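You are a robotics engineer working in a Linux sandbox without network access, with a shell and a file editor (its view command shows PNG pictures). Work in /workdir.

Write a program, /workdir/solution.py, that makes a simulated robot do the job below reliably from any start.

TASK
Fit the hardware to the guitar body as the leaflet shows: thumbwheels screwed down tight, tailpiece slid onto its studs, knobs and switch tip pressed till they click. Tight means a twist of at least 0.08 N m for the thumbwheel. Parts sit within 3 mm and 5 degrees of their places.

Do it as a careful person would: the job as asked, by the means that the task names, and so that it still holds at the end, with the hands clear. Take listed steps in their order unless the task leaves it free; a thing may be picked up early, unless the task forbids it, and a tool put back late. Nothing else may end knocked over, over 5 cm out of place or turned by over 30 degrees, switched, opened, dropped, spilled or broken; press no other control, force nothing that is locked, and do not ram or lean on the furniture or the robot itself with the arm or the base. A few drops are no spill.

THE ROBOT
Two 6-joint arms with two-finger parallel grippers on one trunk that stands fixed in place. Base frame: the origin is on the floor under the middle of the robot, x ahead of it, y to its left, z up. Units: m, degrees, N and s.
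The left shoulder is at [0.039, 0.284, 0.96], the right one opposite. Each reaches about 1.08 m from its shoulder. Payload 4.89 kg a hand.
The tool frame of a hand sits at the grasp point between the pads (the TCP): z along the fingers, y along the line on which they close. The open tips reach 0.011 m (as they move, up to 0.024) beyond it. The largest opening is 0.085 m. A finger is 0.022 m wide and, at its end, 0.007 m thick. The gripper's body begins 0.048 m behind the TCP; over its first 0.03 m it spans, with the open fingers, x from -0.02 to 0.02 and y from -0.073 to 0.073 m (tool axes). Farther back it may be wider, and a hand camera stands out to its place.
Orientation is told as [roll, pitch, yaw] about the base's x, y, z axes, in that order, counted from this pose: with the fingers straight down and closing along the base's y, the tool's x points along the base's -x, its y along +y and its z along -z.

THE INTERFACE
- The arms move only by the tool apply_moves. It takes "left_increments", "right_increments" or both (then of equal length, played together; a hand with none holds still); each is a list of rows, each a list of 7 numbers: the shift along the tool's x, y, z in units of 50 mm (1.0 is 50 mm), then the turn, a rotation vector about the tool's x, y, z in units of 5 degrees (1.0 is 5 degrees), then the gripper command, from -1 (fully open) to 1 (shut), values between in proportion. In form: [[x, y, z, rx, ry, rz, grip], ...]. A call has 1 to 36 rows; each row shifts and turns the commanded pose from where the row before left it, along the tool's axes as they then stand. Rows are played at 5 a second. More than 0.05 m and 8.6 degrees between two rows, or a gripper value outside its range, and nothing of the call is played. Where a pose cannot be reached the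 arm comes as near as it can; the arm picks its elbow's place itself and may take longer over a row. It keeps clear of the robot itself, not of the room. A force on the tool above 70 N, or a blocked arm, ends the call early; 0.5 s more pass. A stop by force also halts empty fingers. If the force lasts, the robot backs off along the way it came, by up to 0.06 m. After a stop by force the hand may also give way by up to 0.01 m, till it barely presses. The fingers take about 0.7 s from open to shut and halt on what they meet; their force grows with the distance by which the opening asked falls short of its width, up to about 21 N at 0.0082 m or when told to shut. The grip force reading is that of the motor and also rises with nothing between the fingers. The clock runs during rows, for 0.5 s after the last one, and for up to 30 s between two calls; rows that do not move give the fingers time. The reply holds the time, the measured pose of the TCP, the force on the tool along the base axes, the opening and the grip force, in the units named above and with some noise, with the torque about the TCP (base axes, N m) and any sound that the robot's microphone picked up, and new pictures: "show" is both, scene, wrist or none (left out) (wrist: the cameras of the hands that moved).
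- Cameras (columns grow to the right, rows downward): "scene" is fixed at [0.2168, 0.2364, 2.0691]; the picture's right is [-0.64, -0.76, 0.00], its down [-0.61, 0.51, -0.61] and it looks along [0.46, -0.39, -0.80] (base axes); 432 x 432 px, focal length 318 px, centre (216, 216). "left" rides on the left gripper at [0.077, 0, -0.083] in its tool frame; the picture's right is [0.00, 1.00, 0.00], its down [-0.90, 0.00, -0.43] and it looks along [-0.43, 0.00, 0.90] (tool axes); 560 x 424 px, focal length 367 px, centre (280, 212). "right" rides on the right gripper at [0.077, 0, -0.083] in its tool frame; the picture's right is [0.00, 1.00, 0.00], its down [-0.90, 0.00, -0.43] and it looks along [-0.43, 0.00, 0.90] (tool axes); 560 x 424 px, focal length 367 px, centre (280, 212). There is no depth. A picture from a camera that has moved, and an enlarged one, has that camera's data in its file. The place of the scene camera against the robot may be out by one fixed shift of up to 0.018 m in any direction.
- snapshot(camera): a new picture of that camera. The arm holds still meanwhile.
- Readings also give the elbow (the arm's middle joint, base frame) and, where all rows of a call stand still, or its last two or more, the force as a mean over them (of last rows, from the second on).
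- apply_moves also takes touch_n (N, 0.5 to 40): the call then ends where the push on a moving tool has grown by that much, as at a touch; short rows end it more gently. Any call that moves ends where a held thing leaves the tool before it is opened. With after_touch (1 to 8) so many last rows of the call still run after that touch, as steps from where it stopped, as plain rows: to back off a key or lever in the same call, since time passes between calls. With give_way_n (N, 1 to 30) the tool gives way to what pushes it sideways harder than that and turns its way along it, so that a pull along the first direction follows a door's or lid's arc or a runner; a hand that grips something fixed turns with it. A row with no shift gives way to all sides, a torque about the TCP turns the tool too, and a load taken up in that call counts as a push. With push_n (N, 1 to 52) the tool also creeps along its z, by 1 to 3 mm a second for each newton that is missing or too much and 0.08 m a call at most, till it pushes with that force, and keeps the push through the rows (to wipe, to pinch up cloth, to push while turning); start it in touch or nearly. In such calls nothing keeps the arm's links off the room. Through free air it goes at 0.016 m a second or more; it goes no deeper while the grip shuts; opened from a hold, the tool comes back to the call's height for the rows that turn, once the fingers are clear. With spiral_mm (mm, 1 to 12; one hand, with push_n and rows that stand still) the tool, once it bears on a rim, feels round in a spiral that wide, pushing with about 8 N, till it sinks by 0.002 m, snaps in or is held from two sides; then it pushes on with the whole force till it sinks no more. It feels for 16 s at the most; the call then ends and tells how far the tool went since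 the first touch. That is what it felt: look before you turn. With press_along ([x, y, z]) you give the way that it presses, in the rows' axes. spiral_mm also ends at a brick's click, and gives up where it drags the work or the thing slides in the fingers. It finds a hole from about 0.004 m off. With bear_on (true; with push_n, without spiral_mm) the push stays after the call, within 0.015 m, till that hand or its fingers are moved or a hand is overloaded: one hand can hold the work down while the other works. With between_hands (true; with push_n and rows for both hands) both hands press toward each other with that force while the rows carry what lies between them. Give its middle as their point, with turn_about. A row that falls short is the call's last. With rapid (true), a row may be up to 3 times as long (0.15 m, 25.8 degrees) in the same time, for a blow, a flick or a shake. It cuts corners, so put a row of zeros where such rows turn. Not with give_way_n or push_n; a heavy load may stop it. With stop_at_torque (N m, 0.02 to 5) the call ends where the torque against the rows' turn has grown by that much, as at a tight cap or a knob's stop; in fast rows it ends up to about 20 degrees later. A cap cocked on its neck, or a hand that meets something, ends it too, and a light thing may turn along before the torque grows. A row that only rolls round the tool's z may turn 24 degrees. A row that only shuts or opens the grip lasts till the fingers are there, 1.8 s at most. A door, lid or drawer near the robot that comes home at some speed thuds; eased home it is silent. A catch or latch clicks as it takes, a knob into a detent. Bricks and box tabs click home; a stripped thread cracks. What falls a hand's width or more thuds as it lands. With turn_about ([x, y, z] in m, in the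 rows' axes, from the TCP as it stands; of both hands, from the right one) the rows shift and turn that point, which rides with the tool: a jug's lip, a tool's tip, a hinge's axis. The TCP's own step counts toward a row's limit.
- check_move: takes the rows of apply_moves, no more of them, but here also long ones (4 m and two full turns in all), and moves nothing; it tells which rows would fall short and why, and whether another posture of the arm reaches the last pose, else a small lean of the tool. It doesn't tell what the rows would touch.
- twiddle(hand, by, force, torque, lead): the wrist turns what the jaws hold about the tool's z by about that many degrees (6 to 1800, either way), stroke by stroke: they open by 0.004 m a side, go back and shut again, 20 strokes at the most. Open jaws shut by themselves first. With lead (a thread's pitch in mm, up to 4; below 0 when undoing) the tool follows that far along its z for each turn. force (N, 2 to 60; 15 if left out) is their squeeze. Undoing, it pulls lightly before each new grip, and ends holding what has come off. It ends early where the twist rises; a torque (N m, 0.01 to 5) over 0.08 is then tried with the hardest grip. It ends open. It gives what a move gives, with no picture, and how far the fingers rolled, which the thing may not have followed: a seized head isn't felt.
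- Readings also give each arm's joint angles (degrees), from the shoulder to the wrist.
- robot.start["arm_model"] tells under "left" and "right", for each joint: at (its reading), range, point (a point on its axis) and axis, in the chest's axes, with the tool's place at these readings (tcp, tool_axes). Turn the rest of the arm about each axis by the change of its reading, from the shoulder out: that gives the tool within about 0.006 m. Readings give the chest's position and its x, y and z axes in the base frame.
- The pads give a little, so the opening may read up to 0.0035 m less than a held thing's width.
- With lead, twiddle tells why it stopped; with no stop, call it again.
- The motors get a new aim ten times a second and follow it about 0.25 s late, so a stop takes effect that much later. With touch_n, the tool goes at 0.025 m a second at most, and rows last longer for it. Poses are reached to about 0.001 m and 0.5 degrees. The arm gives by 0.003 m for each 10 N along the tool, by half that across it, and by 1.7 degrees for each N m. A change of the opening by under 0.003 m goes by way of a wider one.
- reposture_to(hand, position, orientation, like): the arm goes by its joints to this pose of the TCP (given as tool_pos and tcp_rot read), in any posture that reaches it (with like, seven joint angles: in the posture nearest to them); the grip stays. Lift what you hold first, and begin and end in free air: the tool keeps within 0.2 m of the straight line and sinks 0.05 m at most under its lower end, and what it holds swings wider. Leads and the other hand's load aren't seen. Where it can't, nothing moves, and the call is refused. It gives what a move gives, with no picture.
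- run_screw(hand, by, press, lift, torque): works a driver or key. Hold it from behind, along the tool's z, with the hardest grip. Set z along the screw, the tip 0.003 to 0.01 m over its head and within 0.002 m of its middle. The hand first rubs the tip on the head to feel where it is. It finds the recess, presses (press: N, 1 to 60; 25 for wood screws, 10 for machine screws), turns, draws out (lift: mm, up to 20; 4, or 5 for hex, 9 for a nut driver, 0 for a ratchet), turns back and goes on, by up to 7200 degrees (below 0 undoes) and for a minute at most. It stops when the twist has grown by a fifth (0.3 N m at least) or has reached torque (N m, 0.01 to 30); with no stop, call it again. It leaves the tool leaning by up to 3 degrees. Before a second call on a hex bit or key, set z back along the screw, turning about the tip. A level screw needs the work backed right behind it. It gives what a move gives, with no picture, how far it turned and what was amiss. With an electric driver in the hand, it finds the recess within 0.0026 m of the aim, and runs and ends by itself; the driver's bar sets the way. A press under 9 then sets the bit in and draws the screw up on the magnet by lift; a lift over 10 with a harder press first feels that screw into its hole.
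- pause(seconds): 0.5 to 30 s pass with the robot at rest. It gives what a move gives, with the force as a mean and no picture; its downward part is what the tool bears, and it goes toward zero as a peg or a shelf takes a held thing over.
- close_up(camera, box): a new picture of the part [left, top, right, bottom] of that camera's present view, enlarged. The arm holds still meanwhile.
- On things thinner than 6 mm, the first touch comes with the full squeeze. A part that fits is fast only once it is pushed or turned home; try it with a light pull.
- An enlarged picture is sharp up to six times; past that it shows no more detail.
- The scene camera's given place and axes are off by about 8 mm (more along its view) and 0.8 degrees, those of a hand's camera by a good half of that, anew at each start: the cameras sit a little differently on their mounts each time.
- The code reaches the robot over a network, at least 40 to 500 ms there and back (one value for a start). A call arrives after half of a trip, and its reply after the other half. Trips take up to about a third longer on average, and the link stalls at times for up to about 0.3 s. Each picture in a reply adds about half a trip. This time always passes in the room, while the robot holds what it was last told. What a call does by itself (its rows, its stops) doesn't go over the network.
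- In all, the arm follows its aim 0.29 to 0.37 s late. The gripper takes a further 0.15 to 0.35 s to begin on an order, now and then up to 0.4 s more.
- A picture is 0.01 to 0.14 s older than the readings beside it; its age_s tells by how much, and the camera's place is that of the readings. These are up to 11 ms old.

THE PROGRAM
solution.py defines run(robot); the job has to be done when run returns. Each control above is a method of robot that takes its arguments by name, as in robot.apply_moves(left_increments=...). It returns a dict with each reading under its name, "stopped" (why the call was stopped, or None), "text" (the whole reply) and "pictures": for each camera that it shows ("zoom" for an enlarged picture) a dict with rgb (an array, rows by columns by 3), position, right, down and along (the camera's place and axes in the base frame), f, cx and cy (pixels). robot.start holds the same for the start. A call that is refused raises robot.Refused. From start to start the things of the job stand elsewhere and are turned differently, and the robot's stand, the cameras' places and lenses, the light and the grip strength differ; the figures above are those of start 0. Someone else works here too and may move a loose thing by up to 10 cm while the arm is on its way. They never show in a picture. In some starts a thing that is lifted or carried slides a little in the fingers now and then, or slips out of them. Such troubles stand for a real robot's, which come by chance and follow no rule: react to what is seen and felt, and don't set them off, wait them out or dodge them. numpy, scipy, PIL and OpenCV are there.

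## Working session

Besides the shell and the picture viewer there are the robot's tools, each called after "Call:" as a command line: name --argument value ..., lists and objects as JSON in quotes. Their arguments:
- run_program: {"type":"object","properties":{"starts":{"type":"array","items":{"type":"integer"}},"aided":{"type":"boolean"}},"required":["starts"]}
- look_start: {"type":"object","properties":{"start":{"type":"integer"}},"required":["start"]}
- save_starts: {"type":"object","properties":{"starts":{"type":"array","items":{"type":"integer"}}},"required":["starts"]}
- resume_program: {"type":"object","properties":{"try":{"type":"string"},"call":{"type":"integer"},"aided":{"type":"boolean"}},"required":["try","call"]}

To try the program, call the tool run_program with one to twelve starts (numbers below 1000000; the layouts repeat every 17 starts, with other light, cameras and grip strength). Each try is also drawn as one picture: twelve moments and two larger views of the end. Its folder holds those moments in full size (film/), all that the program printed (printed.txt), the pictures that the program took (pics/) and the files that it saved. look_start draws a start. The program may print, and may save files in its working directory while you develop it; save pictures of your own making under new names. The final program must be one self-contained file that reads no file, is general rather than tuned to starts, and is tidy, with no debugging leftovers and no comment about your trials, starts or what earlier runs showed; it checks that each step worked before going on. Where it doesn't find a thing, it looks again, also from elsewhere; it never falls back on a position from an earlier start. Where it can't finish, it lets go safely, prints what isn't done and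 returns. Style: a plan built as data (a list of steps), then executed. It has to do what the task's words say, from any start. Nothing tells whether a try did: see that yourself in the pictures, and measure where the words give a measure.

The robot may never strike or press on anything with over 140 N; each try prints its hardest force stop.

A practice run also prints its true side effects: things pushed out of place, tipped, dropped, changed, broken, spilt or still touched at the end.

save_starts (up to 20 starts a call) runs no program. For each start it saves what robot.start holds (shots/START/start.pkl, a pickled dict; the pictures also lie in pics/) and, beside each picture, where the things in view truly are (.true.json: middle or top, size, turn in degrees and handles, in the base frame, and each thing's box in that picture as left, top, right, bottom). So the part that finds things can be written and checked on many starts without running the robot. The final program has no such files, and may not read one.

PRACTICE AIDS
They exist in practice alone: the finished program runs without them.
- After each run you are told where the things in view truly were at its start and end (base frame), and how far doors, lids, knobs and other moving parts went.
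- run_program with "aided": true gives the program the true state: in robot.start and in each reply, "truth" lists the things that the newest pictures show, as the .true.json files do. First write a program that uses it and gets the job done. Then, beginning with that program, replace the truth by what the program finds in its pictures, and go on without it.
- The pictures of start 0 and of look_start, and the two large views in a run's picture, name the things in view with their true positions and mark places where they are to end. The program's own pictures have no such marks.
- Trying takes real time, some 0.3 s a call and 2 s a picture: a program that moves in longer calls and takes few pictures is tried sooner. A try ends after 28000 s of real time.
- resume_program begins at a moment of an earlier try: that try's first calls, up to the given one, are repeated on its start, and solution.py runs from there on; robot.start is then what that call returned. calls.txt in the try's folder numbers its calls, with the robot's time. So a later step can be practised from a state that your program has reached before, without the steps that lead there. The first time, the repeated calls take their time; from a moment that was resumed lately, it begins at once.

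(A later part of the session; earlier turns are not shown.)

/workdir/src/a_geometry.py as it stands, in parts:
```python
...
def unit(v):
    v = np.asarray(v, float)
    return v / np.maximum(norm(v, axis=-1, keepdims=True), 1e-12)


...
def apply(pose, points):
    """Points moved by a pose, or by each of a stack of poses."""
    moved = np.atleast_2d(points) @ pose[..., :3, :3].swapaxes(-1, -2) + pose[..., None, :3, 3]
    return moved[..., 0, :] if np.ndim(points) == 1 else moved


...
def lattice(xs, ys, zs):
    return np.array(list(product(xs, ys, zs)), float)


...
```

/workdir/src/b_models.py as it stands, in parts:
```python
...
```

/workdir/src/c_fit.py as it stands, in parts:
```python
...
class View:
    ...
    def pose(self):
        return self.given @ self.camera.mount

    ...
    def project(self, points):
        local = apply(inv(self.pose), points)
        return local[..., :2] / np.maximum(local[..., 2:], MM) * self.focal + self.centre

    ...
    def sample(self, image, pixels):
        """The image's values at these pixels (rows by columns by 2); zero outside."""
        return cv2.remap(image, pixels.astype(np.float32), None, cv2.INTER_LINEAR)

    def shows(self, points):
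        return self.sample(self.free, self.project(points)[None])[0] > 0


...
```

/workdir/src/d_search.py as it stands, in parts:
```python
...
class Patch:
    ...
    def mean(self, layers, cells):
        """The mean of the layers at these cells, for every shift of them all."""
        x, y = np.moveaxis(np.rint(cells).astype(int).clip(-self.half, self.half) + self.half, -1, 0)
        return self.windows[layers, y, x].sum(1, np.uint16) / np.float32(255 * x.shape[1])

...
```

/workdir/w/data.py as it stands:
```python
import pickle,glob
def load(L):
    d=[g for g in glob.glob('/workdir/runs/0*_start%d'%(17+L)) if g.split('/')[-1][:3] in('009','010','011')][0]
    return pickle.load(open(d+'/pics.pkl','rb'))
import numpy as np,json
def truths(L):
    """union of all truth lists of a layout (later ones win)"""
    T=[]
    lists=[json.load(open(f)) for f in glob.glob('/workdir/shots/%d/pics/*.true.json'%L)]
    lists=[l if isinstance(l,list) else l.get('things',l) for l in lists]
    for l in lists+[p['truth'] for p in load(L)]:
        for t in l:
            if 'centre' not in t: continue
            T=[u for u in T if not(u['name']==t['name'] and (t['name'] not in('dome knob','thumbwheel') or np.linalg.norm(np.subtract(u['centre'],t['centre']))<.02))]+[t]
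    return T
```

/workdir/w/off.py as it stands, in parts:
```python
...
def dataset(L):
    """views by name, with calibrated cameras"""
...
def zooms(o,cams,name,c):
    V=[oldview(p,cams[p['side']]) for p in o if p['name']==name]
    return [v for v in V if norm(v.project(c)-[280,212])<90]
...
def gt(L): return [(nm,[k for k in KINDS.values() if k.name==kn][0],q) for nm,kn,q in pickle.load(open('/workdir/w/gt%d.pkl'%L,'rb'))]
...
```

```bash
cd /workdir/w; cat >> ../src/d_search.py <<'E'


def colours(views, kind, pose):
    """The colours (logarithms of red, green and blue) of a part's faces, one for each face in each view."""
    found = []
    for view, axis, side in product(views, range(3), (1, -1)):
        points = lattice(*[np.linspace(-0.6, 0.6, 5)] * 3)
        points[:, axis] = side
        points = apply(pose, points * kind.half * 0.9)
        if side * pose[:3, axis] @ unit(view.eye - points.mean(0)) > 0.25 and view.shows(points).all():
            found.append(np.median(view.sample(view.log, view.project(points)[None])[0], 0))
    return np.reshape(found, (-1, 3))
E
cat > q15.py <<'E'
from off import *
for L in range(17):
    g,o,cams=dataset(L); s='%2d'%L
    for nm,k,G in sorted(gt(L),key=lambda x:x[0]):
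        if k is PICKUP:
            c=colours(zooms(o,cams,nm,G[:3,3]),k,G); b=c.mean(1)
            s+=' | %s n%d mean %.2f max %.2f sd %.2f warm %5.2f wmax %5.2f'%(nm[0],len(c),b.mean(),b.max(),b.std(),(c[:,0]-c[:,2]).mean(),np.median((c[:,0]-c[:,2])))
    print(s)
E
python3 q15.py
```

```text
 0 | b n3 mean 4.06 max 4.48 sd 0.40 warm  0.07 wmax  0.05 | c n4 mean 4.66 max 5.02 sd 0.46 warm  0.19 wmax  0.21 | s n3 mean 4.43 max 5.09 sd 0.50 warm -0.06 wmax -0.03
 1 | b n3 mean 4.40 max 4.84 sd 0.44 warm  0.11 wmax  0.07 | c n4 mean 4.99 max 5.40 sd 0.35 warm  0.23 wmax  0.23 | s n4 mean 4.87 max 5.57 sd 0.58 warm -0.03 wmax  0.03
 2 | b n3 mean 3.86 max 4.41 sd 0.45 warm  0.02 wmax  0.01 | c n3 mean 4.57 max 5.11 sd 0.52 warm  0.10 wmax  0.19 | s n2 mean 4.52 max 5.19 sd 0.67 warm  0.17 wmax  0.17
 3 | b n3 mean 3.69 max 4.21 sd 0.38 warm -0.20 wmax -0.11 | c n4 mean 4.90 max 5.21 sd 0.27 warm  0.16 wmax  0.13 | s n3 mean 4.60 max 5.35 sd 0.57 warm -0.14 wmax -0.07
 4 | b n3 mean 3.84 max 4.46 sd 0.47 warm  0.09 wmax  0.11 | c n4 mean 4.73 max 5.32 sd 0.49 warm  0.20 wmax  0.30 | s n4 mean 5.00 max 5.45 sd 0.51 warm  0.09 wmax  0.10
 5 | b n3 mean 3.71 max 4.15 sd 0.33 warm -0.13 wmax -0.10 | c n4 mean 4.61 max 5.05 sd 0.45 warm  0.10 wmax  0.09 | s n3 mean 4.39 max 5.13 sd 0.53 warm -0.16 wmax -0.23
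 6 | b n3 mean 3.92 max 4.61 sd 0.52 warm -0.01 wmax -0.01 | c n3 mean 5.05 max 5.33 sd 0.36 warm  0.23 wmax  0.20 | s n3 mean 4.41 max 5.17 sd 0.54 warm -0.14 wmax -0.16
 7 | b n3 mean 3.73 max 4.25 sd 0.39 warm -0.08 wmax -0.02 | c n3 mean 4.72 max 5.10 sd 0.41 warm  0.20 wmax  0.19 | s n4 mean 4.63 max 5.21 sd 0.58 warm -0.03 wmax -0.03
 8 | b n3 mean 4.16 max 4.67 sd 0.58 warm  0.07 wmax  0.10 | c n3 mean 4.92 max 5.43 sd 0.49 warm  0.31 wmax  0.27 | s n3 mean 4.65 max 5.44 sd 0.61 warm  0.04 wmax  0.04
 9 | b n4 mean 3.70 max 4.34 sd 0.38 warm -0.08 wmax -0.09 | c n3 mean 4.79 max 5.07 sd 0.28 warm  0.18 wmax  0.18 | s n3 mean 4.85 max 5.34 sd 0.53 warm -0.03 wmax -0.03
10 | b n3 mean 4.19 max 4.72 sd 0.52 warm -0.05 wmax -0.07 | c n3 mean 4.78 max 5.38 sd 0.61 warm -0.04 wmax  0.08 | s n4 mean 4.71 max 5.40 sd 0.55 warm -0.08 wmax -0.07
11 | b n3 mean 3.84 max 4.47 sd 0.49 warm -0.06 wmax -0.05 | c n3 mean 4.98 max 5.30 sd 0.38 warm  0.20 wmax  0.16 | s n4 mean 4.73 max 5.35 sd 0.48 warm -0.08 wmax -0.02
12 | b n4 mean 3.52 max 3.99 sd 0.30 warm -0.06 wmax -0.03 | c n3 mean 4.88 max 5.16 sd 0.27 warm  0.26 wmax  0.26 | s n4 mean 5.07 max 5.59 sd 0.56 warm  0.08 wmax  0.04
13 | b n4 mean 4.02 max 4.45 sd 0.42 warm -0.09 wmax -0.04 | c n4 mean 4.95 max 5.39 sd 0.45 warm  0.13 wmax  0.14 | s n3 mean 4.86 max 5.47 sd 0.61 warm -0.05 wmax -0.00
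14 | b n4 mean 3.80 max 4.31 sd 0.42 warm -0.04 wmax -0.04 | c n3 mean 4.89 max 5.13 sd 0.23 warm  0.19 wmax  0.17 | s n2 mean 4.21 max 4.37 sd 0.16 warm  0.08 wmax  0.08
15 | b n4 mean 3.65 max 4.26 sd 0.37 warm -0.17 wmax -0.12 | c n4 mean 4.82 max 5.10 sd 0.27 warm  0.17 wmax  0.17 | s n2 mean 4.13 max 4.24 sd 0.12 warm  0.09 wmax  0.09
16 | b n3 mean 3.61 max 4.20 sd 0.42 warm  0.02 wmax  0.04 | c n2 mean 4.93 max 5.09 sd 0.17 warm  0.25 wmax  0.25 | s n2 mean 5.30 max 5.43 sd 0.13 warm  0.06 wmax  0.06
```

```bash
cd /workdir; wc -l src/*.py w/*.py; cat src/a_geometry.py src/b_models.py
```

```text
   152 src/a_geometry.py
   134 src/b_models.py
   159 src/c_fit.py
   218 src/d_search.py
   119 src/e_arm.py
   109 src/f_plan.py
    25 w/c1.py
    18 w/c2.py
     8 w/c3.py
    11 w/c4.py
    19 w/c5.py
    16 w/c6.py
    29 w/c7.py
    15 w/data.py
    41 w/dev.py
    48 w/dim.py
    21 w/e1.py
    13 w/e2.py
    34 w/e3.py
    29 w/e4.py
    24 w/e5.py
    17 w/g1.py
    10 w/g2.py
     9 w/g3.py
    23 w/g4.py
    14 w/g5.py
    18 w/g6.py
    13 w/g7.py
    17 w/g8.py
    29 w/g9.py
    58 w/lib0.py
    55 w/lib1.py
    65 w/m1.py
    49 w/off.py
    34 w/parts.py
     9 w/q1.py
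    17 w/q10.py
    22 w/q11.py
    10 w/q12.py
    14 w/q13.py
    48 w/q14.py
     8 w/q15.py
    14 w/q2.py
     9 w/q3.py
    14 w/q4.py
    17 w/q5.py
    12 w/q6.py
    15 w/q7.py
    14 w/q8.py
    15 w/q9.py
    26 w/sheet.py
     7 w/sp.py
    22 w/t1.py
   147 w/vis.py
  2093 total
"""Fit the hardware to the guitar body in the order that the leaflet shows.

Every thing is found by fitting a model of its edges to pictures from the hand
cameras.  A part is gripped, turned upright and regripped where needed, brought
to its place, put in by feel, and checked by eye before the next step begins.

Lengths are in metres; the outlines of things are given in millimetres.
A pose is a 4 x 4 matrix in the base frame.
"""
from dataclasses import dataclass, field
from functools import lru_cache
from itertools import permutations, product

import cv2
import numpy as np
from numpy.lib.stride_tricks import sliding_window_view
from scipy.spatial import ConvexHull, cKDTree
from scipy.spatial.transform import Rotation

MM = 1e-3
X, Y, Z = np.eye(3)
inv = np.linalg.inv
norm = np.linalg.norm


class Trouble(Exception):
    """A step did not go as it should."""


# ---------------------------------------------------------------- geometry

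def unit(v):
    v = np.asarray(v, float)
    return v / np.maximum(norm(v, axis=-1, keepdims=True), 1e-12)


def dot(a, b):
    return (a * b).sum(-1)


def angle(a, b):
    return np.degrees(np.arccos(np.clip(dot(unit(a), unit(b)), -1, 1)))


def frame(axes=np.eye(3), origin=(0, 0, 0)):
    pose = np.eye(4)
    pose[:3, :3], pose[:3, 3] = axes, origin
    return pose


def shift(*origin):
    return frame(origin=np.ravel(origin))


def twist(motion):
    """The pose that turns by motion[:3] (a rotation vector) and shifts by motion[3:]."""
    return frame(cv2.Rodrigues(np.array(motion[:3], float))[0], motion[3:])


def turn(axis, degrees):
    return twist([*unit(axis) * np.radians(degrees), 0, 0, 0])


def turn_about(point, axis, degrees):
    return shift(point) @ turn(axis, degrees) @ shift(-point)


def rotvec(pose):
    return Rotation.from_matrix(pose[..., :3, :3]).as_rotvec()


def apply(pose, points):
    """Points moved by a pose, or by each of a stack of poses."""
    moved = np.atleast_2d(points) @ pose[..., :3, :3].swapaxes(-1, -2) + pose[..., None, :3, 3]
    return moved[..., 0, :] if np.ndim(points) == 1 else moved


def ring(radius, z, x=0, y=0, count=32):
    a = np.arange(count) * 2 * np.pi / count
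    return np.c_[x + radius * np.cos(a), y + radius * np.sin(a), np.full(count, z)]


def rect(width, length, z, x=0, y=0):
    return np.array([[x + a * width / 2, y + b * length / 2, z] for a, b in ((1, 1), (-1, 1), (-1, -1), (1, -1))])


def box(width, length, bottom, top, x=0, y=0):
    return np.vstack([rect(width, length, z, x, y) for z in (bottom, top)])


def lathe(profile, x=0, y=0, count=32):
    return np.vstack([ring(radius, z, x, y, count) for radius, z in profile])


def prism(outline, bottom, top):
    return np.array([[x, y, z] for z in (bottom, top) for x, y in outline], float)


def lattice(xs, ys, zs):
    return np.array(list(product(xs, ys, zs)), float)


class Shape:
    """Convex solids and flat markings, kept as points along their edges.

    A point of a long straight edge tells less about the shape: its salience is lower."""

    def __init__(self, solids=(), marks=(), spacing=1.5):
        self.solids, self.planes, edges = [s * MM for s in solids], [], []
        for k, corners in enumerate(solids):
            hull = ConvexHull(corners)
            normals = hull.equations[:, :3]
            self.planes.append(np.unique(hull.equations.round(5), axis=0) * [1, 1, 1, MM])
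            for i, neighbours in enumerate(hull.neighbors):
                for opposite, j in enumerate(neighbours):
                    bend = normals[i] @ normals[j]
                    if j > i and bend < 0.9995:
                        a, b = corners[np.delete(hull.simplices[i], opposite)]
                        edges.append((a, b, normals[i], normals[j], bend > 0.9, k))
        for line in marks:
            facing = unit(np.cross(line[1] - line[0], line[2] - line[1]))
            edges += [(a, b, facing, facing, False, -1) for a, b in zip(line, np.roll(line, -1, 0))]
        rows = []
        for a, b, first, second, smooth, owner in edges:
            count = max(1, round(norm(b - a) / spacing))
            rows += [np.r_[(a + (b - a) * (i + 0.5) / count) * MM, unit(b - a), first, second,
                           smooth, owner, norm(b - a) / count, norm(b - a)] for i in range(count)]
        rows = np.array(rows)
        self.points, self.tangents, self.first, self.second = np.split(rows[:, :12], 4, 1)
        self.smooth, self.owner, self.length = rows[:, 12] > 0, rows[:, 13], rows[:, 14]
        self.salience = np.minimum(2 / np.sqrt(rows[:, 15]), 1)
        self.corners = np.vstack([*solids, *marks]) * MM

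    def hides(self, points, eye, owner=None, grow=0.0):
        """Which of the points lie behind a solid, as seen from the eye."""
        hidden = np.zeros(len(points), bool)
        for k, planes in enumerate(self.planes):
            near = points @ planes[:, :3].T + planes[:, 3] - grow
            far = planes[:, :3] @ eye + planes[:, 3] - grow
            with np.errstate(divide="ignore", invalid="ignore"):
                crossing = near / (near - far)
            enter = np.where(near > 0, np.where(far < near, crossing, np.inf), 0).max(1)
            leave = np.where((far > 0) & (far > near), crossing, 1).min(1)
            hidden |= (enter < leave) if owner is None else (enter < leave) & (owner != k)
        return hidden

    def visible(self, eye):
        """The indices of the edge points that show; a smooth edge shows only as an outline."""
        sight = unit(eye - self.points)
        a, b = dot(sight, self.first) > 0, dot(sight, self.second) > 0
        i = np.flatnonzero(np.where(self.smooth, a != b, a | b))
        return i[~self.hides(self.points[i] + sight[i] * 0.3 * MM, eye, self.owner[i], -0.1 * MM)]


# ------------------------------------------------------------------ models
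# The guitar's frame: origin on its top in the middle cavity, x toward the neck.

POSTS = ((-110, -37), (-110, 37))
STUDS = ((-160, -41), (-160, 41))
POTS = ((-127, -105), (-192, -98))
SWITCH = (68, 90)
CAVITIES = (-48, 0, 48)
BOARD_Z, TABLE_Z, TABLE_FRONT = -42, -56, -264


def guitar_fittings():
    solids = []
    for x, y in POSTS:
        solids += [lathe(p, x, y, 24) for p in ([(5.9, 0), (5.9, 3.8)], [(2.8, 3.8), (2.8, 20.7), (1.8, 21.7)])]
    for x, y in STUDS:
        solids += [lathe(p, x, y, 24) for p in ([(7, 0), (7, 1.9), (6, 2.9)], [(3, 2.9), (3, 10.8)],
                                                [(6.3, 10.8), (6.3, 12.8), (5.8, 13.3)])]
    solids += [lathe([(2.9, 3.1), (2.9, 13.5), (1.7, 14.7)], x, y, 24) for x, y in POTS]
    solids += [lathe(p, *SWITCH, 24) for p in ([(16.1, 0), (16.1, 1.2)], [(5.5, 1.2), (5.5, 7.1)],
                                               [(2, 7.1), (2, 16.4), (1, 17.4)])]
    return Shape(solids, [rect(31.6, 87.6, 0, x) for x in CAVITIES], 2)


def guitar_body():
    bouts = ([(-267, 0), (-263, 60), (-248, 106), (-215, 139), (-165, 153), (-120, 146), (-70, 119), (-35, 103)],
             [(-36, 103), (5, 115), (55, 129), (100, 121), (132, 96), (148, 56), (153, 0)])
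    return Shape([prism([(x, side * y) for x, y in bout for side in (1, -1)], BOARD_Z, 0) for bout in bouts], spacing=4)


def kit_board():
    rests = [box(8, 38, BOARD_Z, BOARD_Z + 7, x, -6) for x in (223, 273)]
    pegs = [lathe([(6, BOARD_Z), (6, BOARD_Z + 8)], x, -180, 16) for x in (213, 283)]
    return Shape([box(789, 372, TABLE_Z, BOARD_Z, -52, -28.5), *rests, *pegs], [rect(782, 365, BOARD_Z, -52, -28.5)], 4)


FITTINGS, BODY, BOARD = guitar_fittings(), guitar_body(), kit_board()
TABLE = Shape(marks=[rect(1600, 1000, TABLE_Z, -50, TABLE_FRONT + 500)], spacing=20)
HOLLOWS = rect(220, 90, 0, 45) * MM
LEAFLET = Shape([np.vstack([rect(640, 170, TABLE_Z, -70, 250), rect(640, 60, 215, -70, 305)])], spacing=50)


class Kind:
    """A sort of part.  Its origin is the middle of the block that the fingers may hold;
    z is up and y is its length.  yaws are the turns about z that leave it the same."""

    def __init__(self, name, block, solids, marks, yaws):
        down = np.array([0, 0, block[2] / 2])
        self.shape = Shape([s - down for s in solids], [m - down for m in marks], 1.5 if block[1] > 30 else 1)
        self.name, self.half, self.yaws = name, np.array(block) * MM / 2, yaws
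        self.round = len(yaws) > 2
        self.radius = norm(self.shape.corners, axis=1).max()


def tailpiece_solids():
    solids = [np.vstack([rect(13.3, 59, 0), box(16.8, 62.4, 1.7, 13.3), rect(13.4, 59, 15)])]
    for end in (-1, 1):
        for outline in ([(-8.8, 31), (-8.8, 52), (-3.6, 52), (-3.6, 31)],
                        [(-3.6, 52), (8.8, 52), (8.8, 46.7), (5, 44.6), (-3.6, 44.6)],
                        [(-3.6, 31), (8.8, 31), (8.8, 35.3), (5, 37.4), (-3.6, 37.4)]):
            solids.append(prism([(x, end * y) for x, y in outline], 2.2, 7.5))
    return solids


STRINGS = np.arange(-25, 26, 10)
ANY_YAW = tuple(range(0, 360, 15))
WHEEL = Kind("thumbwheel", (21, 21, 7), [lathe([(10.6, 0), (10.6, 7)])], [ring(3.4, 7), ring(3.4, 0)[::-1]], ANY_YAW)
BRIDGE = Kind("bridge", (14.8, 88, 10),
              [box(14.6, 91.6, 0, 10)]
              + [np.array([(x, y + end, z) for end in (-3.9, 3.9) for x, z in ((-3.8, 10), (3.8, 10), (0, 13.1))])
                 for y in STRINGS],
              [r for y in (-37, 37) for r in (ring(3.7, 10, 0, y, 20), ring(3.7, 0, 0, y, 20)[::-1])], (0, 180))
TAILPIECE = Kind("tailpiece", (18, 60, 15), tailpiece_solids(),
                 [apply(turn(Y, -90), ring(1.85, 8.4, 6.2, y, 10)) for y in STRINGS], (0,))
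PICKUP = Kind("pickup", (30, 82, 26), [np.vstack([box(28.9, 84.9, 0.8, 24.9), rect(25.6, 81.6, 26.3)])],
              [ring(2.6, 26.3, 0, y, 12) for y in STRINGS], (0, 180))
KNOB = Kind("knob", (21, 21, 19.3), [lathe([(10.5, 0), (10.5, 17.7), (8.4, 19.3)])], [ring(4.2, 0)[::-1]], ANY_YAW)
TIP = Kind("switch tip", (12, 12, 18), [lathe([(6, 0), (6, 16.2), (4, 18)])], [ring(3, 0)[::-1]], ANY_YAW)


# -------------------------------------------------------------------- hand

CAMERA = np.array([0.077, 0, -0.083])
SIGHT = unit([-0.43, 0, 0.9])
WIDE = 0.085


def tip_depth(opening):
    """How far the fingertips reach beyond the TCP."""
    return np.interp(opening / MM, (21, 30, 50, 70, 85), (24, 23.5, 21, 16.5, 11)) * MM


def in_pad(x, z, inset=0.0):
    """Whether points, given across the finger and from its tip, lie on the rounded pad."""
    return np.hypot(np.maximum(np.abs(x) - 6 * MM, 0), np.maximum(z + 5 * MM, 0)) <= 5.05 * MM - inset


PAD = lattice(np.arange(-11, 11.1, 0.5), [0], np.arange(-37, 0.1, 0.5)) * MM
PAD = PAD[in_pad(PAD[:, 0], PAD[:, 2])]


@lru_cache(None)
def finger_points(opening, held):
    """Points on the ends of both fingers, all the way from an opening to the width held (mm)."""
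    outline = [(0, 0), (3, 0), (6, 0), (8.5, -0.7), (10.3, -2.5)] + [(11, -z) for z in range(5, 38, 4)]
    pad = [(side * x, y, z) for x, z in outline for side in (1, -1)
           for y in np.linspace(held / 2, opening / 2 + 7, 5)]
    back = lattice((-8, -3, 3, 8), [opening / 2 + 12.5], range(-39, -6, 4))
    one = np.vstack([pad, back]) * MM + tip_depth(held * MM) * Z
    return np.vstack([one, one * [1, -1, 1]])


@lru_cache(None)
def hand_points(opening):
    """Points on the rest of the hand and the wrist, at an opening (mm)."""
    y, tip = opening / 2, tip_depth(opening * MM) / MM
    link = [(y - 2, tip - 38), (y + 16, tip - 38), (y + 32, tip - 47), (y / 2 + 57, tip - 72), (69, tip - 98)]
    points = [(x, side * y, z) for y, z in link for x in (-17, -6, 6, 17) for side in (1, -1)]
    points = np.vstack([points, lattice((-20, 0, 20), range(-30, 31, 15), [-48]),
                        lathe([(40, z) for z in range(-290, -100, 17)], count=16),
                        lattice((-56, -43), (-18, -6, 6, 18), (-124, -105, -86)),
                        [(x, y, z) for x, z in ((53, -115), (68, -97), (82, -91), (95, -85), (105, -108))
                         for y in (-16, -5, 5, 16)]])
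    return points * MM


def hand_outlines(opening):
    """The convex pieces of the fingers, which hide things from the hand's own camera."""
    y, tip = opening / MM / 2, tip_depth(opening) / MM
    pieces = [lattice((-11, 11), (y, y + 7), (tip, tip - 38)), lattice((-8, 8), (y + 7, y + 13), (tip - 7, tip - 40)),
              np.vstack([lattice((-17, 17), (y - 3, y + 17), [tip - 38]), lattice((-17, 17), (y - 3, y + 33), (tip - 47, -65))])]
    return [piece * [1, side, 1] * MM for piece in pieces for side in (1, -1)]
```

```bash
cd /workdir; cat src/c_fit.py src/d_search.py
```

```text
# ----------------------------------------------------------------- fitting

def structure(image):
    """The products of an image's slopes, summed over its colours."""
    gx, gy = (cv2.Sobel(image, -1, *order, scale=0.15) for order in ((1, 0), (0, 1)))
    return np.dstack([dot(gx, gx), dot(gx, gy), dot(gy, gy)])


class View:
    """A picture and the camera that took it.  camera.mount corrects the camera's given pose."""

    def __init__(self, picture, camera, tool=None, opening=WIDE):
        self.rgb, self.focal, self.camera = picture["rgb"], picture["f"], camera
        self.centre = np.array([picture["cx"], picture["cy"]]) - 0.5
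        u, _, v = np.linalg.svd(np.transpose([picture[k] for k in ("right", "down", "along")]))
        self.given = frame(u @ v, picture["position"] if tool is None else apply(tool, CAMERA))
        self.free = np.ones(self.rgb.shape[:2], np.uint8)
        if tool is not None:
            for piece in hand_outlines(opening):
                self.cover(apply(tool, piece))
            self.free = cv2.erode(self.free, np.ones((5, 5)), iterations=1 if camera.calibrated else 10)
        self.log = np.log(cv2.GaussianBlur(self.rgb.astype(np.float32), (0, 0), 1.2) + 15)
        self.tensor = structure(self.log) * self.free[..., None]

    @property
    def pose(self):
        return self.given @ self.camera.mount

    @property
    def eye(self):
        return self.pose[:3, 3]

    def project(self, points):
        local = apply(inv(self.pose), points)
        return local[..., :2] / np.maximum(local[..., 2:], MM) * self.focal + self.centre

    def cover(self, points):
        """Ignore the part of the picture that these points span."""
        outline = cv2.convexHull(self.project(points).clip(-1e4, 1e4).round().astype(np.int32))
        cv2.fillConvexPoly(self.free, outline, 0)

    def sample(self, image, pixels):
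        """The image's values at these pixels (rows by columns by 2); zero outside."""
        return cv2.remap(image, pixels.astype(np.float32), None, cv2.INTER_LINEAR)

    def shows(self, points):
        return self.sample(self.free, self.project(points)[None])[0] > 0


@dataclass
class Camera:
    mount: np.ndarray = field(default_factory=frame)
    calibrated: bool = False


class Edges:
    """The edges that a picture has across each visible point of a shape's edges."""

    def __init__(self, view, shape, pose, reach, others=()):
        self.local = inv(view.pose) @ pose
        i = shape.visible(inv(self.local)[:3, 3])
        if len(i):
            i = i[view.shows(apply(pose, shape.points[i]))]
        for other, at in others:
            i = i[~other.hides(apply(inv(at) @ pose, shape.points[i]), apply(inv(at), view.eye), grow=-0.3 * MM)]
        self.found = len(i) > 2
        if not self.found:
            return
        self.points = points = apply(self.local, shape.points[i])
        tangents = shape.tangents[i] @ self.local[:3, :3].T
        flat = points[:, :2] / points[:, 2:]
        along = tangents[:, :2] - flat * tangents[:, 2:]
        across = unit(along[:, ::-1] * [1, -1])
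        self.weight = norm(along, axis=1) * shape.length[i] * shape.salience[i]
        self.normals = np.c_[across, -dot(across, flat)]
        self.pixel = np.median(points[:, 2]) / view.focal
        span = int(reach / self.pixel) + 4
        steps = np.arange(-span, span + 1)
        pixels = (flat * view.focal + view.centre)[:, None] + steps[:, None] * across[:, None]
        xx, xy, yy = np.moveaxis(view.sample(view.tensor, pixels), -1, 0)
        a, b = across[:, :1], across[:, 1:]
        energy = np.maximum(xx * a * a + 2 * xy * a * b + yy * b * b, 0)
        askew = np.maximum(xx + yy - energy, 0)
        slope = np.sqrt(energy)
        before, here, after = slope[:, :-2], slope[:, 1:-1], slope[:, 2:]
        peak = (here > before) & (here >= after)
        fraction = np.where(peak, 0.5 * (before - after) / np.minimum(before - 2 * here + after, -1e-9), 0)
        self.strength = peak * (np.maximum(energy - 6 * askew, 0) / (energy + 0.03 ** 2))[:, 1:-1]
        self.offsets = (steps[1:-1] + fraction) * points[:, 2:] / view.focal

    def rates(self, axes):
        """How the points move across their edges as the shape turns and shifts in these axes (camera frame)."""
        normals, arms = self.normals @ axes[:3, :3], (self.points - axes[:3, 3]) @ axes[:3, :3]
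        return np.c_[np.cross(arms, normals), normals]

    def matches(self, moved, blur):
        variance = blur ** 2 + (0.4 * self.pixel) ** 2
        return self.strength * np.exp(-(self.offsets - moved) ** 2 / (2 * variance)), variance


def align(terms, blur):
    """The motion that brings the model's edges onto the pictures'.  terms: (edges, rates)."""
    size = terms[0][1].shape[1]
    motion = np.zeros(size)
    for spread in (1, 1, 1, 0.7, 0.7, 0.7):
        stiffness, pull = np.eye(size) * 1e3, np.zeros(size)
        for edges, rates in terms:
            match, variance = edges.matches((rates @ motion)[:, None], blur * spread)
            weighted = rates.T * (edges.weight / (match.sum(1) + 0.25) / variance)
            stiffness += (weighted * match.sum(1)) @ rates
            pull += weighted @ dot(match, edges.offsets)
        motion = np.linalg.solve(stiffness, pull)
    return motion


FREE, FLAT, SLIDE = [0, 1, 2, 3, 4, 5], [2, 3, 4], [1, 3, 5]


def fit(views, shape, pose, blurs=(2, 1, 0.5, 0.3), free=FREE, axes=np.eye(3), calibrate=False, others=()):
    """Refine a pose.  free lists which of the turns about and shifts along the axes may change;
    with calibrate, the mounts of the cameras are refined too."""
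    cameras = list({id(v.camera): v.camera for v in views}.values()) if calibrate else []
    for blur in np.array(blurs) * MM:
        pivot, terms = frame(axes, pose[:3, 3]), []
        for view in views:
            edges = Edges(view, shape, pose, 3 * blur, others)
            if edges.found:
                mounts = [-edges.rates(frame()) * (camera is view.camera) for camera in cameras]
                terms.append((edges, np.hstack([edges.rates(inv(view.pose) @ pivot)[:, free], *mounts])))
        if not terms:
            break
        motion, step = align(terms, blur), np.zeros(6)
        step[free] = motion[:len(free)]
        pose = pivot @ twist(step) @ inv(pivot) @ pose
        for camera, change in zip(cameras, motion[len(free):].reshape(-1, 6)):
            camera.mount = camera.mount @ twist(change)
    return pose


def tally(views, shape, pose, others=(), blur=0.5):
    """How much of the shape's visible edges the pictures bear out, and how much is visible."""
    sums = np.zeros(2)
    for view in views:
        edges = Edges(view, shape, pose, 3 * blur * MM, others)
        if edges.found:
            sums += edges.matches(0, blur * MM)[0].max(1) @ edges.weight, edges.weight.sum()
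    return sums


def agreement(views, shape, pose, others=()):
    met, visible = tally(views, shape, pose, others)
    return met / max(visible, 1e-9)


def evidence(views, shape, pose, others=()):
    """How much more of the pictures a pose explains than chance would."""
    return tally(views, shape, pose, others) @ (1, -0.22) / len(views)


# ------------------------------------------------------------------ search

def plan_view(view, image, plane, shape, cell):
    """The image as it falls on a plane, in cells along the plane's x (rows) and y (columns)."""
    lens = np.array([[view.focal, 0, view.centre[0]], [0, view.focal, view.centre[1]], [0, 0, 1]])
    to_picture = lens @ (inv(view.pose) @ plane)[:3, [1, 0, 3]] * [cell, cell, 1]
    return cv2.warpPerspective(image, to_picture, shape[::-1], flags=cv2.INTER_LINEAR | cv2.WARP_INVERSE_MAP)


def find_guitar(views, height):
    """The pose at which the body's outline best covers the orange in the views, and how well it does."""
    cell, plane, size = 0.005, shift(0.1, -1.0, height), (300, 400)
    orange, seen = np.zeros(size, np.float32), np.zeros(size, np.float32)
    for view in views:
        red, green, blue = np.moveaxis(view.log, -1, 0)
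        vote = np.where((red - green > 0.55) & (red - blue > 0.7), 1, -0.5).astype(np.float32)
        orange += plan_view(view, vote * view.free, plane, size, cell)
        seen += plan_view(view, view.free.astype(np.float32), plane, size, cell)
    found = []
    for yaw in range(0, 360, 2):
        inside = np.zeros((125, 125), np.float32)
        for solid in BODY.solids:
            cells = np.rint(apply(turn(Z, yaw), solid)[:, 1::-1] / cell).astype(np.int32) + 62
            cv2.fillConvexPoly(inside, cv2.convexHull(cells), 1)
        pattern = 2 * inside - cv2.dilate(inside, np.ones((11, 11)))
        match = cv2.filter2D(orange / np.maximum(seen, 1), -1, pattern / inside.sum(), borderType=cv2.BORDER_CONSTANT)
        _, score, _, (column, row) = cv2.minMaxLoc(match)
        found.append((score, plane @ shift(row * cell, column * cell, 0) @ turn(Z, yaw)))
    return max(found, key=lambda candidate: candidate[0])[::-1]


def edge_layers(tensor, count):
    """How clearly there is an edge along each of so many directions of a picture."""
    xx, xy, yy = cv2.split(tensor)
    for k in range(count):
        a, b = float(-np.sin(k * np.pi / count)), float(np.cos(k * np.pi / count))
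        energy = np.maximum(xx * (a * a) + xy * (2 * a * b) + yy * (b * b), 0)
        yield np.maximum(energy - 4 * (xx + yy - energy), 0) / (energy + 0.04 ** 2)


def busyness(tensor):
    energy = tensor[..., 0] + tensor[..., 2]
    return energy / (energy + 0.06 ** 2)


def unexplained(view, guitar, width):
    """The picture's free pixels, less a band along each edge of the table, the board and the guitar."""
    free = view.free.astype(np.float32)
    for shape in (TABLE, BOARD, BODY, FITTINGS):
        i = shape.visible(apply(inv(guitar), view.eye))
        ends = [shape.points[i] + end * MM * shape.tangents[i] * shape.length[i, None] for end in (-0.5, 0.5)]
        lines = view.project(apply(guitar, np.stack(ends, 1))).clip(-1e4, 1e4).astype(np.int32)
        band = width * (3 if shape is BODY else 1) * view.focal / (view.eye[2] - guitar[2, 3] + 0.04)
        cv2.polylines(free, list(lines), False, 0, int(band))
    return free


def sites(views, guitar, relief):
    """Where the views show a long or a small thing that the known shapes do not explain.

    Returns two lists of poses, the likeliest first; a long thing lies along its pose's y."""
    cell, corner = 2 * MM, guitar @ shift(-0.66, TABLE_FRONT * MM - 0.036, 0)
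    places = apply(corner, np.dstack([*np.indices((610, 235)), np.zeros((610, 235))]) * cell)
    places[..., 2] = cv2.medianBlur(relief.height[relief.cells(places)], 5) + 0.011
    busy, seen = 0.1, 0.5
    for view in views:
        free = unexplained(view, guitar, 7 * MM)
        cv2.fillPoly(free, [view.project(apply(guitar, HOLLOWS)).clip(-1e4, 1e4).astype(np.int32)], 0)
        pixels = view.project(places)
        busy, seen = busy + view.sample(busyness(view.tensor) * free, pixels), seen + view.sample(free, pixels)
    busy = np.minimum(busy / seen / 0.6, 1)
    busy[:, :19] = 0.1
    busy = cv2.morphologyEx(busy, cv2.MORPH_CLOSE, cv2.getStructuringElement(cv2.MORPH_ELLIPSE, (11, 11)))
    x, y = np.mgrid[-34:35, -34:35] * cell / MM
    found = []
    for outlines in (list(product([(42, 15, 6), (44, 5, 5)], range(0, 180, 6))), [((0, 0, 12), 0), ((0, 0, 8), 0)]):
        scores = []
        for (length, width, radius), yaw in outlines:
            c, s = np.cos(np.radians(yaw)), np.sin(np.radians(yaw))
            reach = np.hypot(np.maximum(np.abs(c * x + s * y) - width, 0), np.maximum(np.abs(c * y - s * x) - length, 0)) - radius
            inside, outside = reach < 0, (reach > 4) & (reach < 13)
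            scores.append(cv2.filter2D(busy, -1, inside / inside.sum() - outside / outside.sum(), borderType=cv2.BORDER_CONSTANT))
        best, which = np.max(scores, 0), np.argmax(scores, 0)
        peaks = np.argwhere((best == cv2.dilate(best, np.ones((13, 13)))) & (best > 0.36))
        found.append([shift(places[peak]) @ frame(guitar[:3, :3]) @ turn(Z, outlines[which[peak]][1])
                      for peak in sorted(map(tuple, peaks), key=lambda peak: -best[peak])])
        sites.scores=getattr(sites,'scores',[])[-1:]+[sorted([best[tuple(p)] for p in peaks])[::-1]]; sites.busy=busy
    return found


class Patch:
    """The edges by direction, and the plain places, round a point of a view, in cells of a given size."""

    DIRECTIONS, REACH = 12, 14

    def __init__(self, view, free, centre, radius, cell):
        self.view, self.middle, self.half = view, view.project(centre), int(1.25 * radius / cell) + 8
        self.scale = cell * view.focal / apply(inv(view.pose), centre)[2]
        steps = np.arange(-self.half - self.REACH, self.half + self.REACH + 1)
        pixels = np.dstack(np.meshgrid(steps, steps)) * self.scale + self.middle
        tensor = structure(view.sample(cv2.GaussianBlur(view.log, (0, 0), 0.5 * self.scale), pixels))
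        layers = np.array([*edge_layers(tensor, self.DIRECTIONS), 1 - busyness(tensor)])
        hidden = cv2.erode(view.sample(free, pixels), np.ones((3, 3))) < 1
        layers[:-1, hidden], layers[-1, hidden] = 0.3, 0.7
        self.windows = sliding_window_view((layers * 255).astype(np.uint8), (2 * self.REACH + 1,) * 2, (1, 2))

    def cells(self, points):
        return (self.view.project(points) - self.middle) / self.scale

    def mean(self, layers, cells):
        """The mean of the layers at these cells, for every shift of them all."""
        x, y = np.moveaxis(np.rint(cells).astype(int).clip(-self.half, self.half) + self.half, -1, 0)
        return self.windows[layers, y, x].sum(1, np.uint16) / np.float32(255 * x.shape[1])

    def scores(self, shape, poses, shifts):
        """How well a shape matches at each of some similar poses, moved by each of the shifts."""
        i = shape.visible(apply(inv(poses[0]), self.view.eye))
        weights = np.cumsum(shape.length[i] * shape.salience[i])
        shown = weights[-1] / (shape.length @ shape.salience)
        i = i[np.searchsorted(weights, (np.arange(100) + 0.5) / 100 * weights[-1])]
        cells = self.cells(apply(poses, shape.points[i]))
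        x, y = (self.cells(apply(poses[0], shape.points[i] + MM * shape.tangents[i])) - cells[0]).T
        edges = self.mean(np.rint(np.arctan2(y, x) / np.pi * self.DIRECTIONS).astype(int) % self.DIRECTIONS, cells)
        corners = self.cells(apply(poses, shape.corners))
        hull = corners[:, cv2.convexHull(np.float32(corners[0]), returnPoints=False)[:, 0]]
        sides = np.roll(hull, -1, 1) - hull
        lengths = np.r_[0, np.cumsum(norm(sides[0], axis=1))]
        place = np.interp(np.arange(40) / 40 * lengths[-1], lengths, np.arange(len(lengths)))
        k = place.astype(int)
        outside = hull[:, k] + (place - k)[:, None] * sides[:, k] + 3.5 * unit(sides[:, k, ::-1] * [1, -1])
        score = (edges - 0.25) * shown + 0.3 * self.mean(-1, outside)
        moved = self.cells(poses[0, :3, 3] + shifts) - self.cells(poses[0, :3, 3])
        x, y = np.rint(moved).astype(int).clip(-self.REACH, self.REACH).T + self.REACH
        return score[:, y, x]


def postures(kind, site, step):
    """Groups of similar poses in which a part may lie at a site; step is the angle between those of a group."""
    if kind.round:
        lying = [turn(Z, yaw) @ turn(Y, 90) for yaw in range(0, 360, 20)]
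        return [np.array([shift(site[:3, 3]) @ posture]) for posture in (frame(), turn(Y, 180), *lying)]
    leans = np.array([turn(Z, yaw * step) @ turn(X, pitch * 2 * step) for yaw in (0, -1, 1, -2, 2) for pitch in (0, -1, 1)])
    return [site @ leans @ turn(Z, end) @ turn(Y, roll)
            for end in (0, 180)[:3 - len(kind.yaws)] for roll in range(0, 360, 5 * step)]


def rough_poses(views, kind, site, relief):
    """Poses near which a part may rest within 2 cm of a site: from a coarse search, then a fine one."""
    masks = [unexplained(view, relief.guitar, 3 * MM) for view in views]
    underside = kind.shape.points[np.linspace(0, len(kind.shape.points) - 1, 60).astype(int)]
    best = []
    for cell, step in ((1.5 * MM, 6), (MM, 3)):
        patches = [Patch(view, free, site[:3, 3], kind.radius, cell) for view, free in zip(views, masks)]
        across, heights = lattice(*[np.arange(-8, 9)] * 2, [0]) * 1.4 * cell, np.arange(-6, 7) * 1.6 * cell
        shifts = (across[:, None] + heights[:, None] * Z).reshape(-1, 3)
        found = []
        for poses in postures(kind, site, step):
            score = sum(patch.scores(kind.shape, poses, shifts) for patch in patches) / len(patches)
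            gap = relief.gap(apply(poses, underside)[:, None] + across[:, None], relief.inner)[..., None] + heights
            score -= np.maximum(-8 * (gap + cell), 2 * (gap - 3 * cell)).clip(0, 0.1).reshape(score.shape)
            i, j = np.unravel_index(score.argmax(), score.shape)
            found.append((score[i, j], shift(shifts[j]) @ poses[i]))
        found = [pose for _, pose in sorted(found, key=lambda candidate: -candidate[0])]
        best += found[:4]
        length = found[0][:3, 1]
        side = unit(np.cross(length, Z + 1e-3 * X))
        site = frame(np.c_[side, length, np.cross(side, length)], found[0][:3, 3])
    return best


def difference(kind, first, second):
    """How far apart two poses of a part are, in metres and in degrees."""
    if kind.round:
        tilt = angle(first[:3, 2], second[:3, 2])
        turned = min(tilt, 180 - tilt) if kind is WHEEL else tilt
    else:
        turned = min(np.degrees(norm(rotvec(inv(first) @ second @ turn(Z, yaw)))) for yaw in kind.yaws)
    return norm(first[:3, 3] - second[:3, 3]), turned


def look_alikes(kind):
    """The changes of pose after which a part looks much the same."""
    if kind.round:
        return [turn(axis, degrees) for axis, degrees in ((Y, 180), (Y, 90), (Y, -90), (X, 90), (X, -90))]
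    rolls = [turn(Z, end) @ turn(Y, roll) for end in (0, 180)[:3 - len(kind.yaws)] for roll in (0, 90, 180, 270)]
    slips = [shift(way * sign * MM) for way in (10 * Y, 3 * X, 3 * Z) for sign in (1, -1)]
    return rolls[1:] + slips + [turn(Y, 14), turn(Y, -14)]


def best_pose(views, kind, guesses, others):
    """Fit the guesses and what looks like the best of them.  Returns the best pose,
    its evidence, and the share by which the best pose of another sort falls short of that."""
    def weigh(poses):
        fitted = [fit(views, kind.shape, pose, (2, 1.2, 0.7, 0.4), others=others) for pose in poses]
        return [(evidence(views, kind.shape, pose, others), pose) for pose in fitted]

    found, last = weigh(guesses), None
    for _ in range(4):
        weight, pose = max(found, key=lambda candidate: candidate[0])
        if last is not None and np.all(np.less(difference(kind, pose, last), (1.5 * MM, 8))):
            break
        found, last = found + weigh(pose @ change for change in look_alikes(kind)), pose
    rival = max([w for w, other in found if difference(kind, pose, other)[1] > 40], default=0)
    return pose, weight, 1 - rival / max(weight, 1e-9)


def colours(views, kind, pose):
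    """The colours (logarithms of red, green and blue) of a part's faces, one for each face in each view."""
    found = []
    for view, axis, side in product(views, range(3), (1, -1)):
        points = lattice(*[np.linspace(-0.6, 0.6, 5)] * 3)
        points[:, axis] = side
        points = apply(pose, points * kind.half * 0.9)
        if side * pose[:3, axis] @ unit(view.eye - points.mean(0)) > 0.25 and view.shows(points).all():
            found.append(np.median(view.sample(view.log, view.project(points)[None])[0], 0))
    return np.reshape(found, (-1, 3))
```

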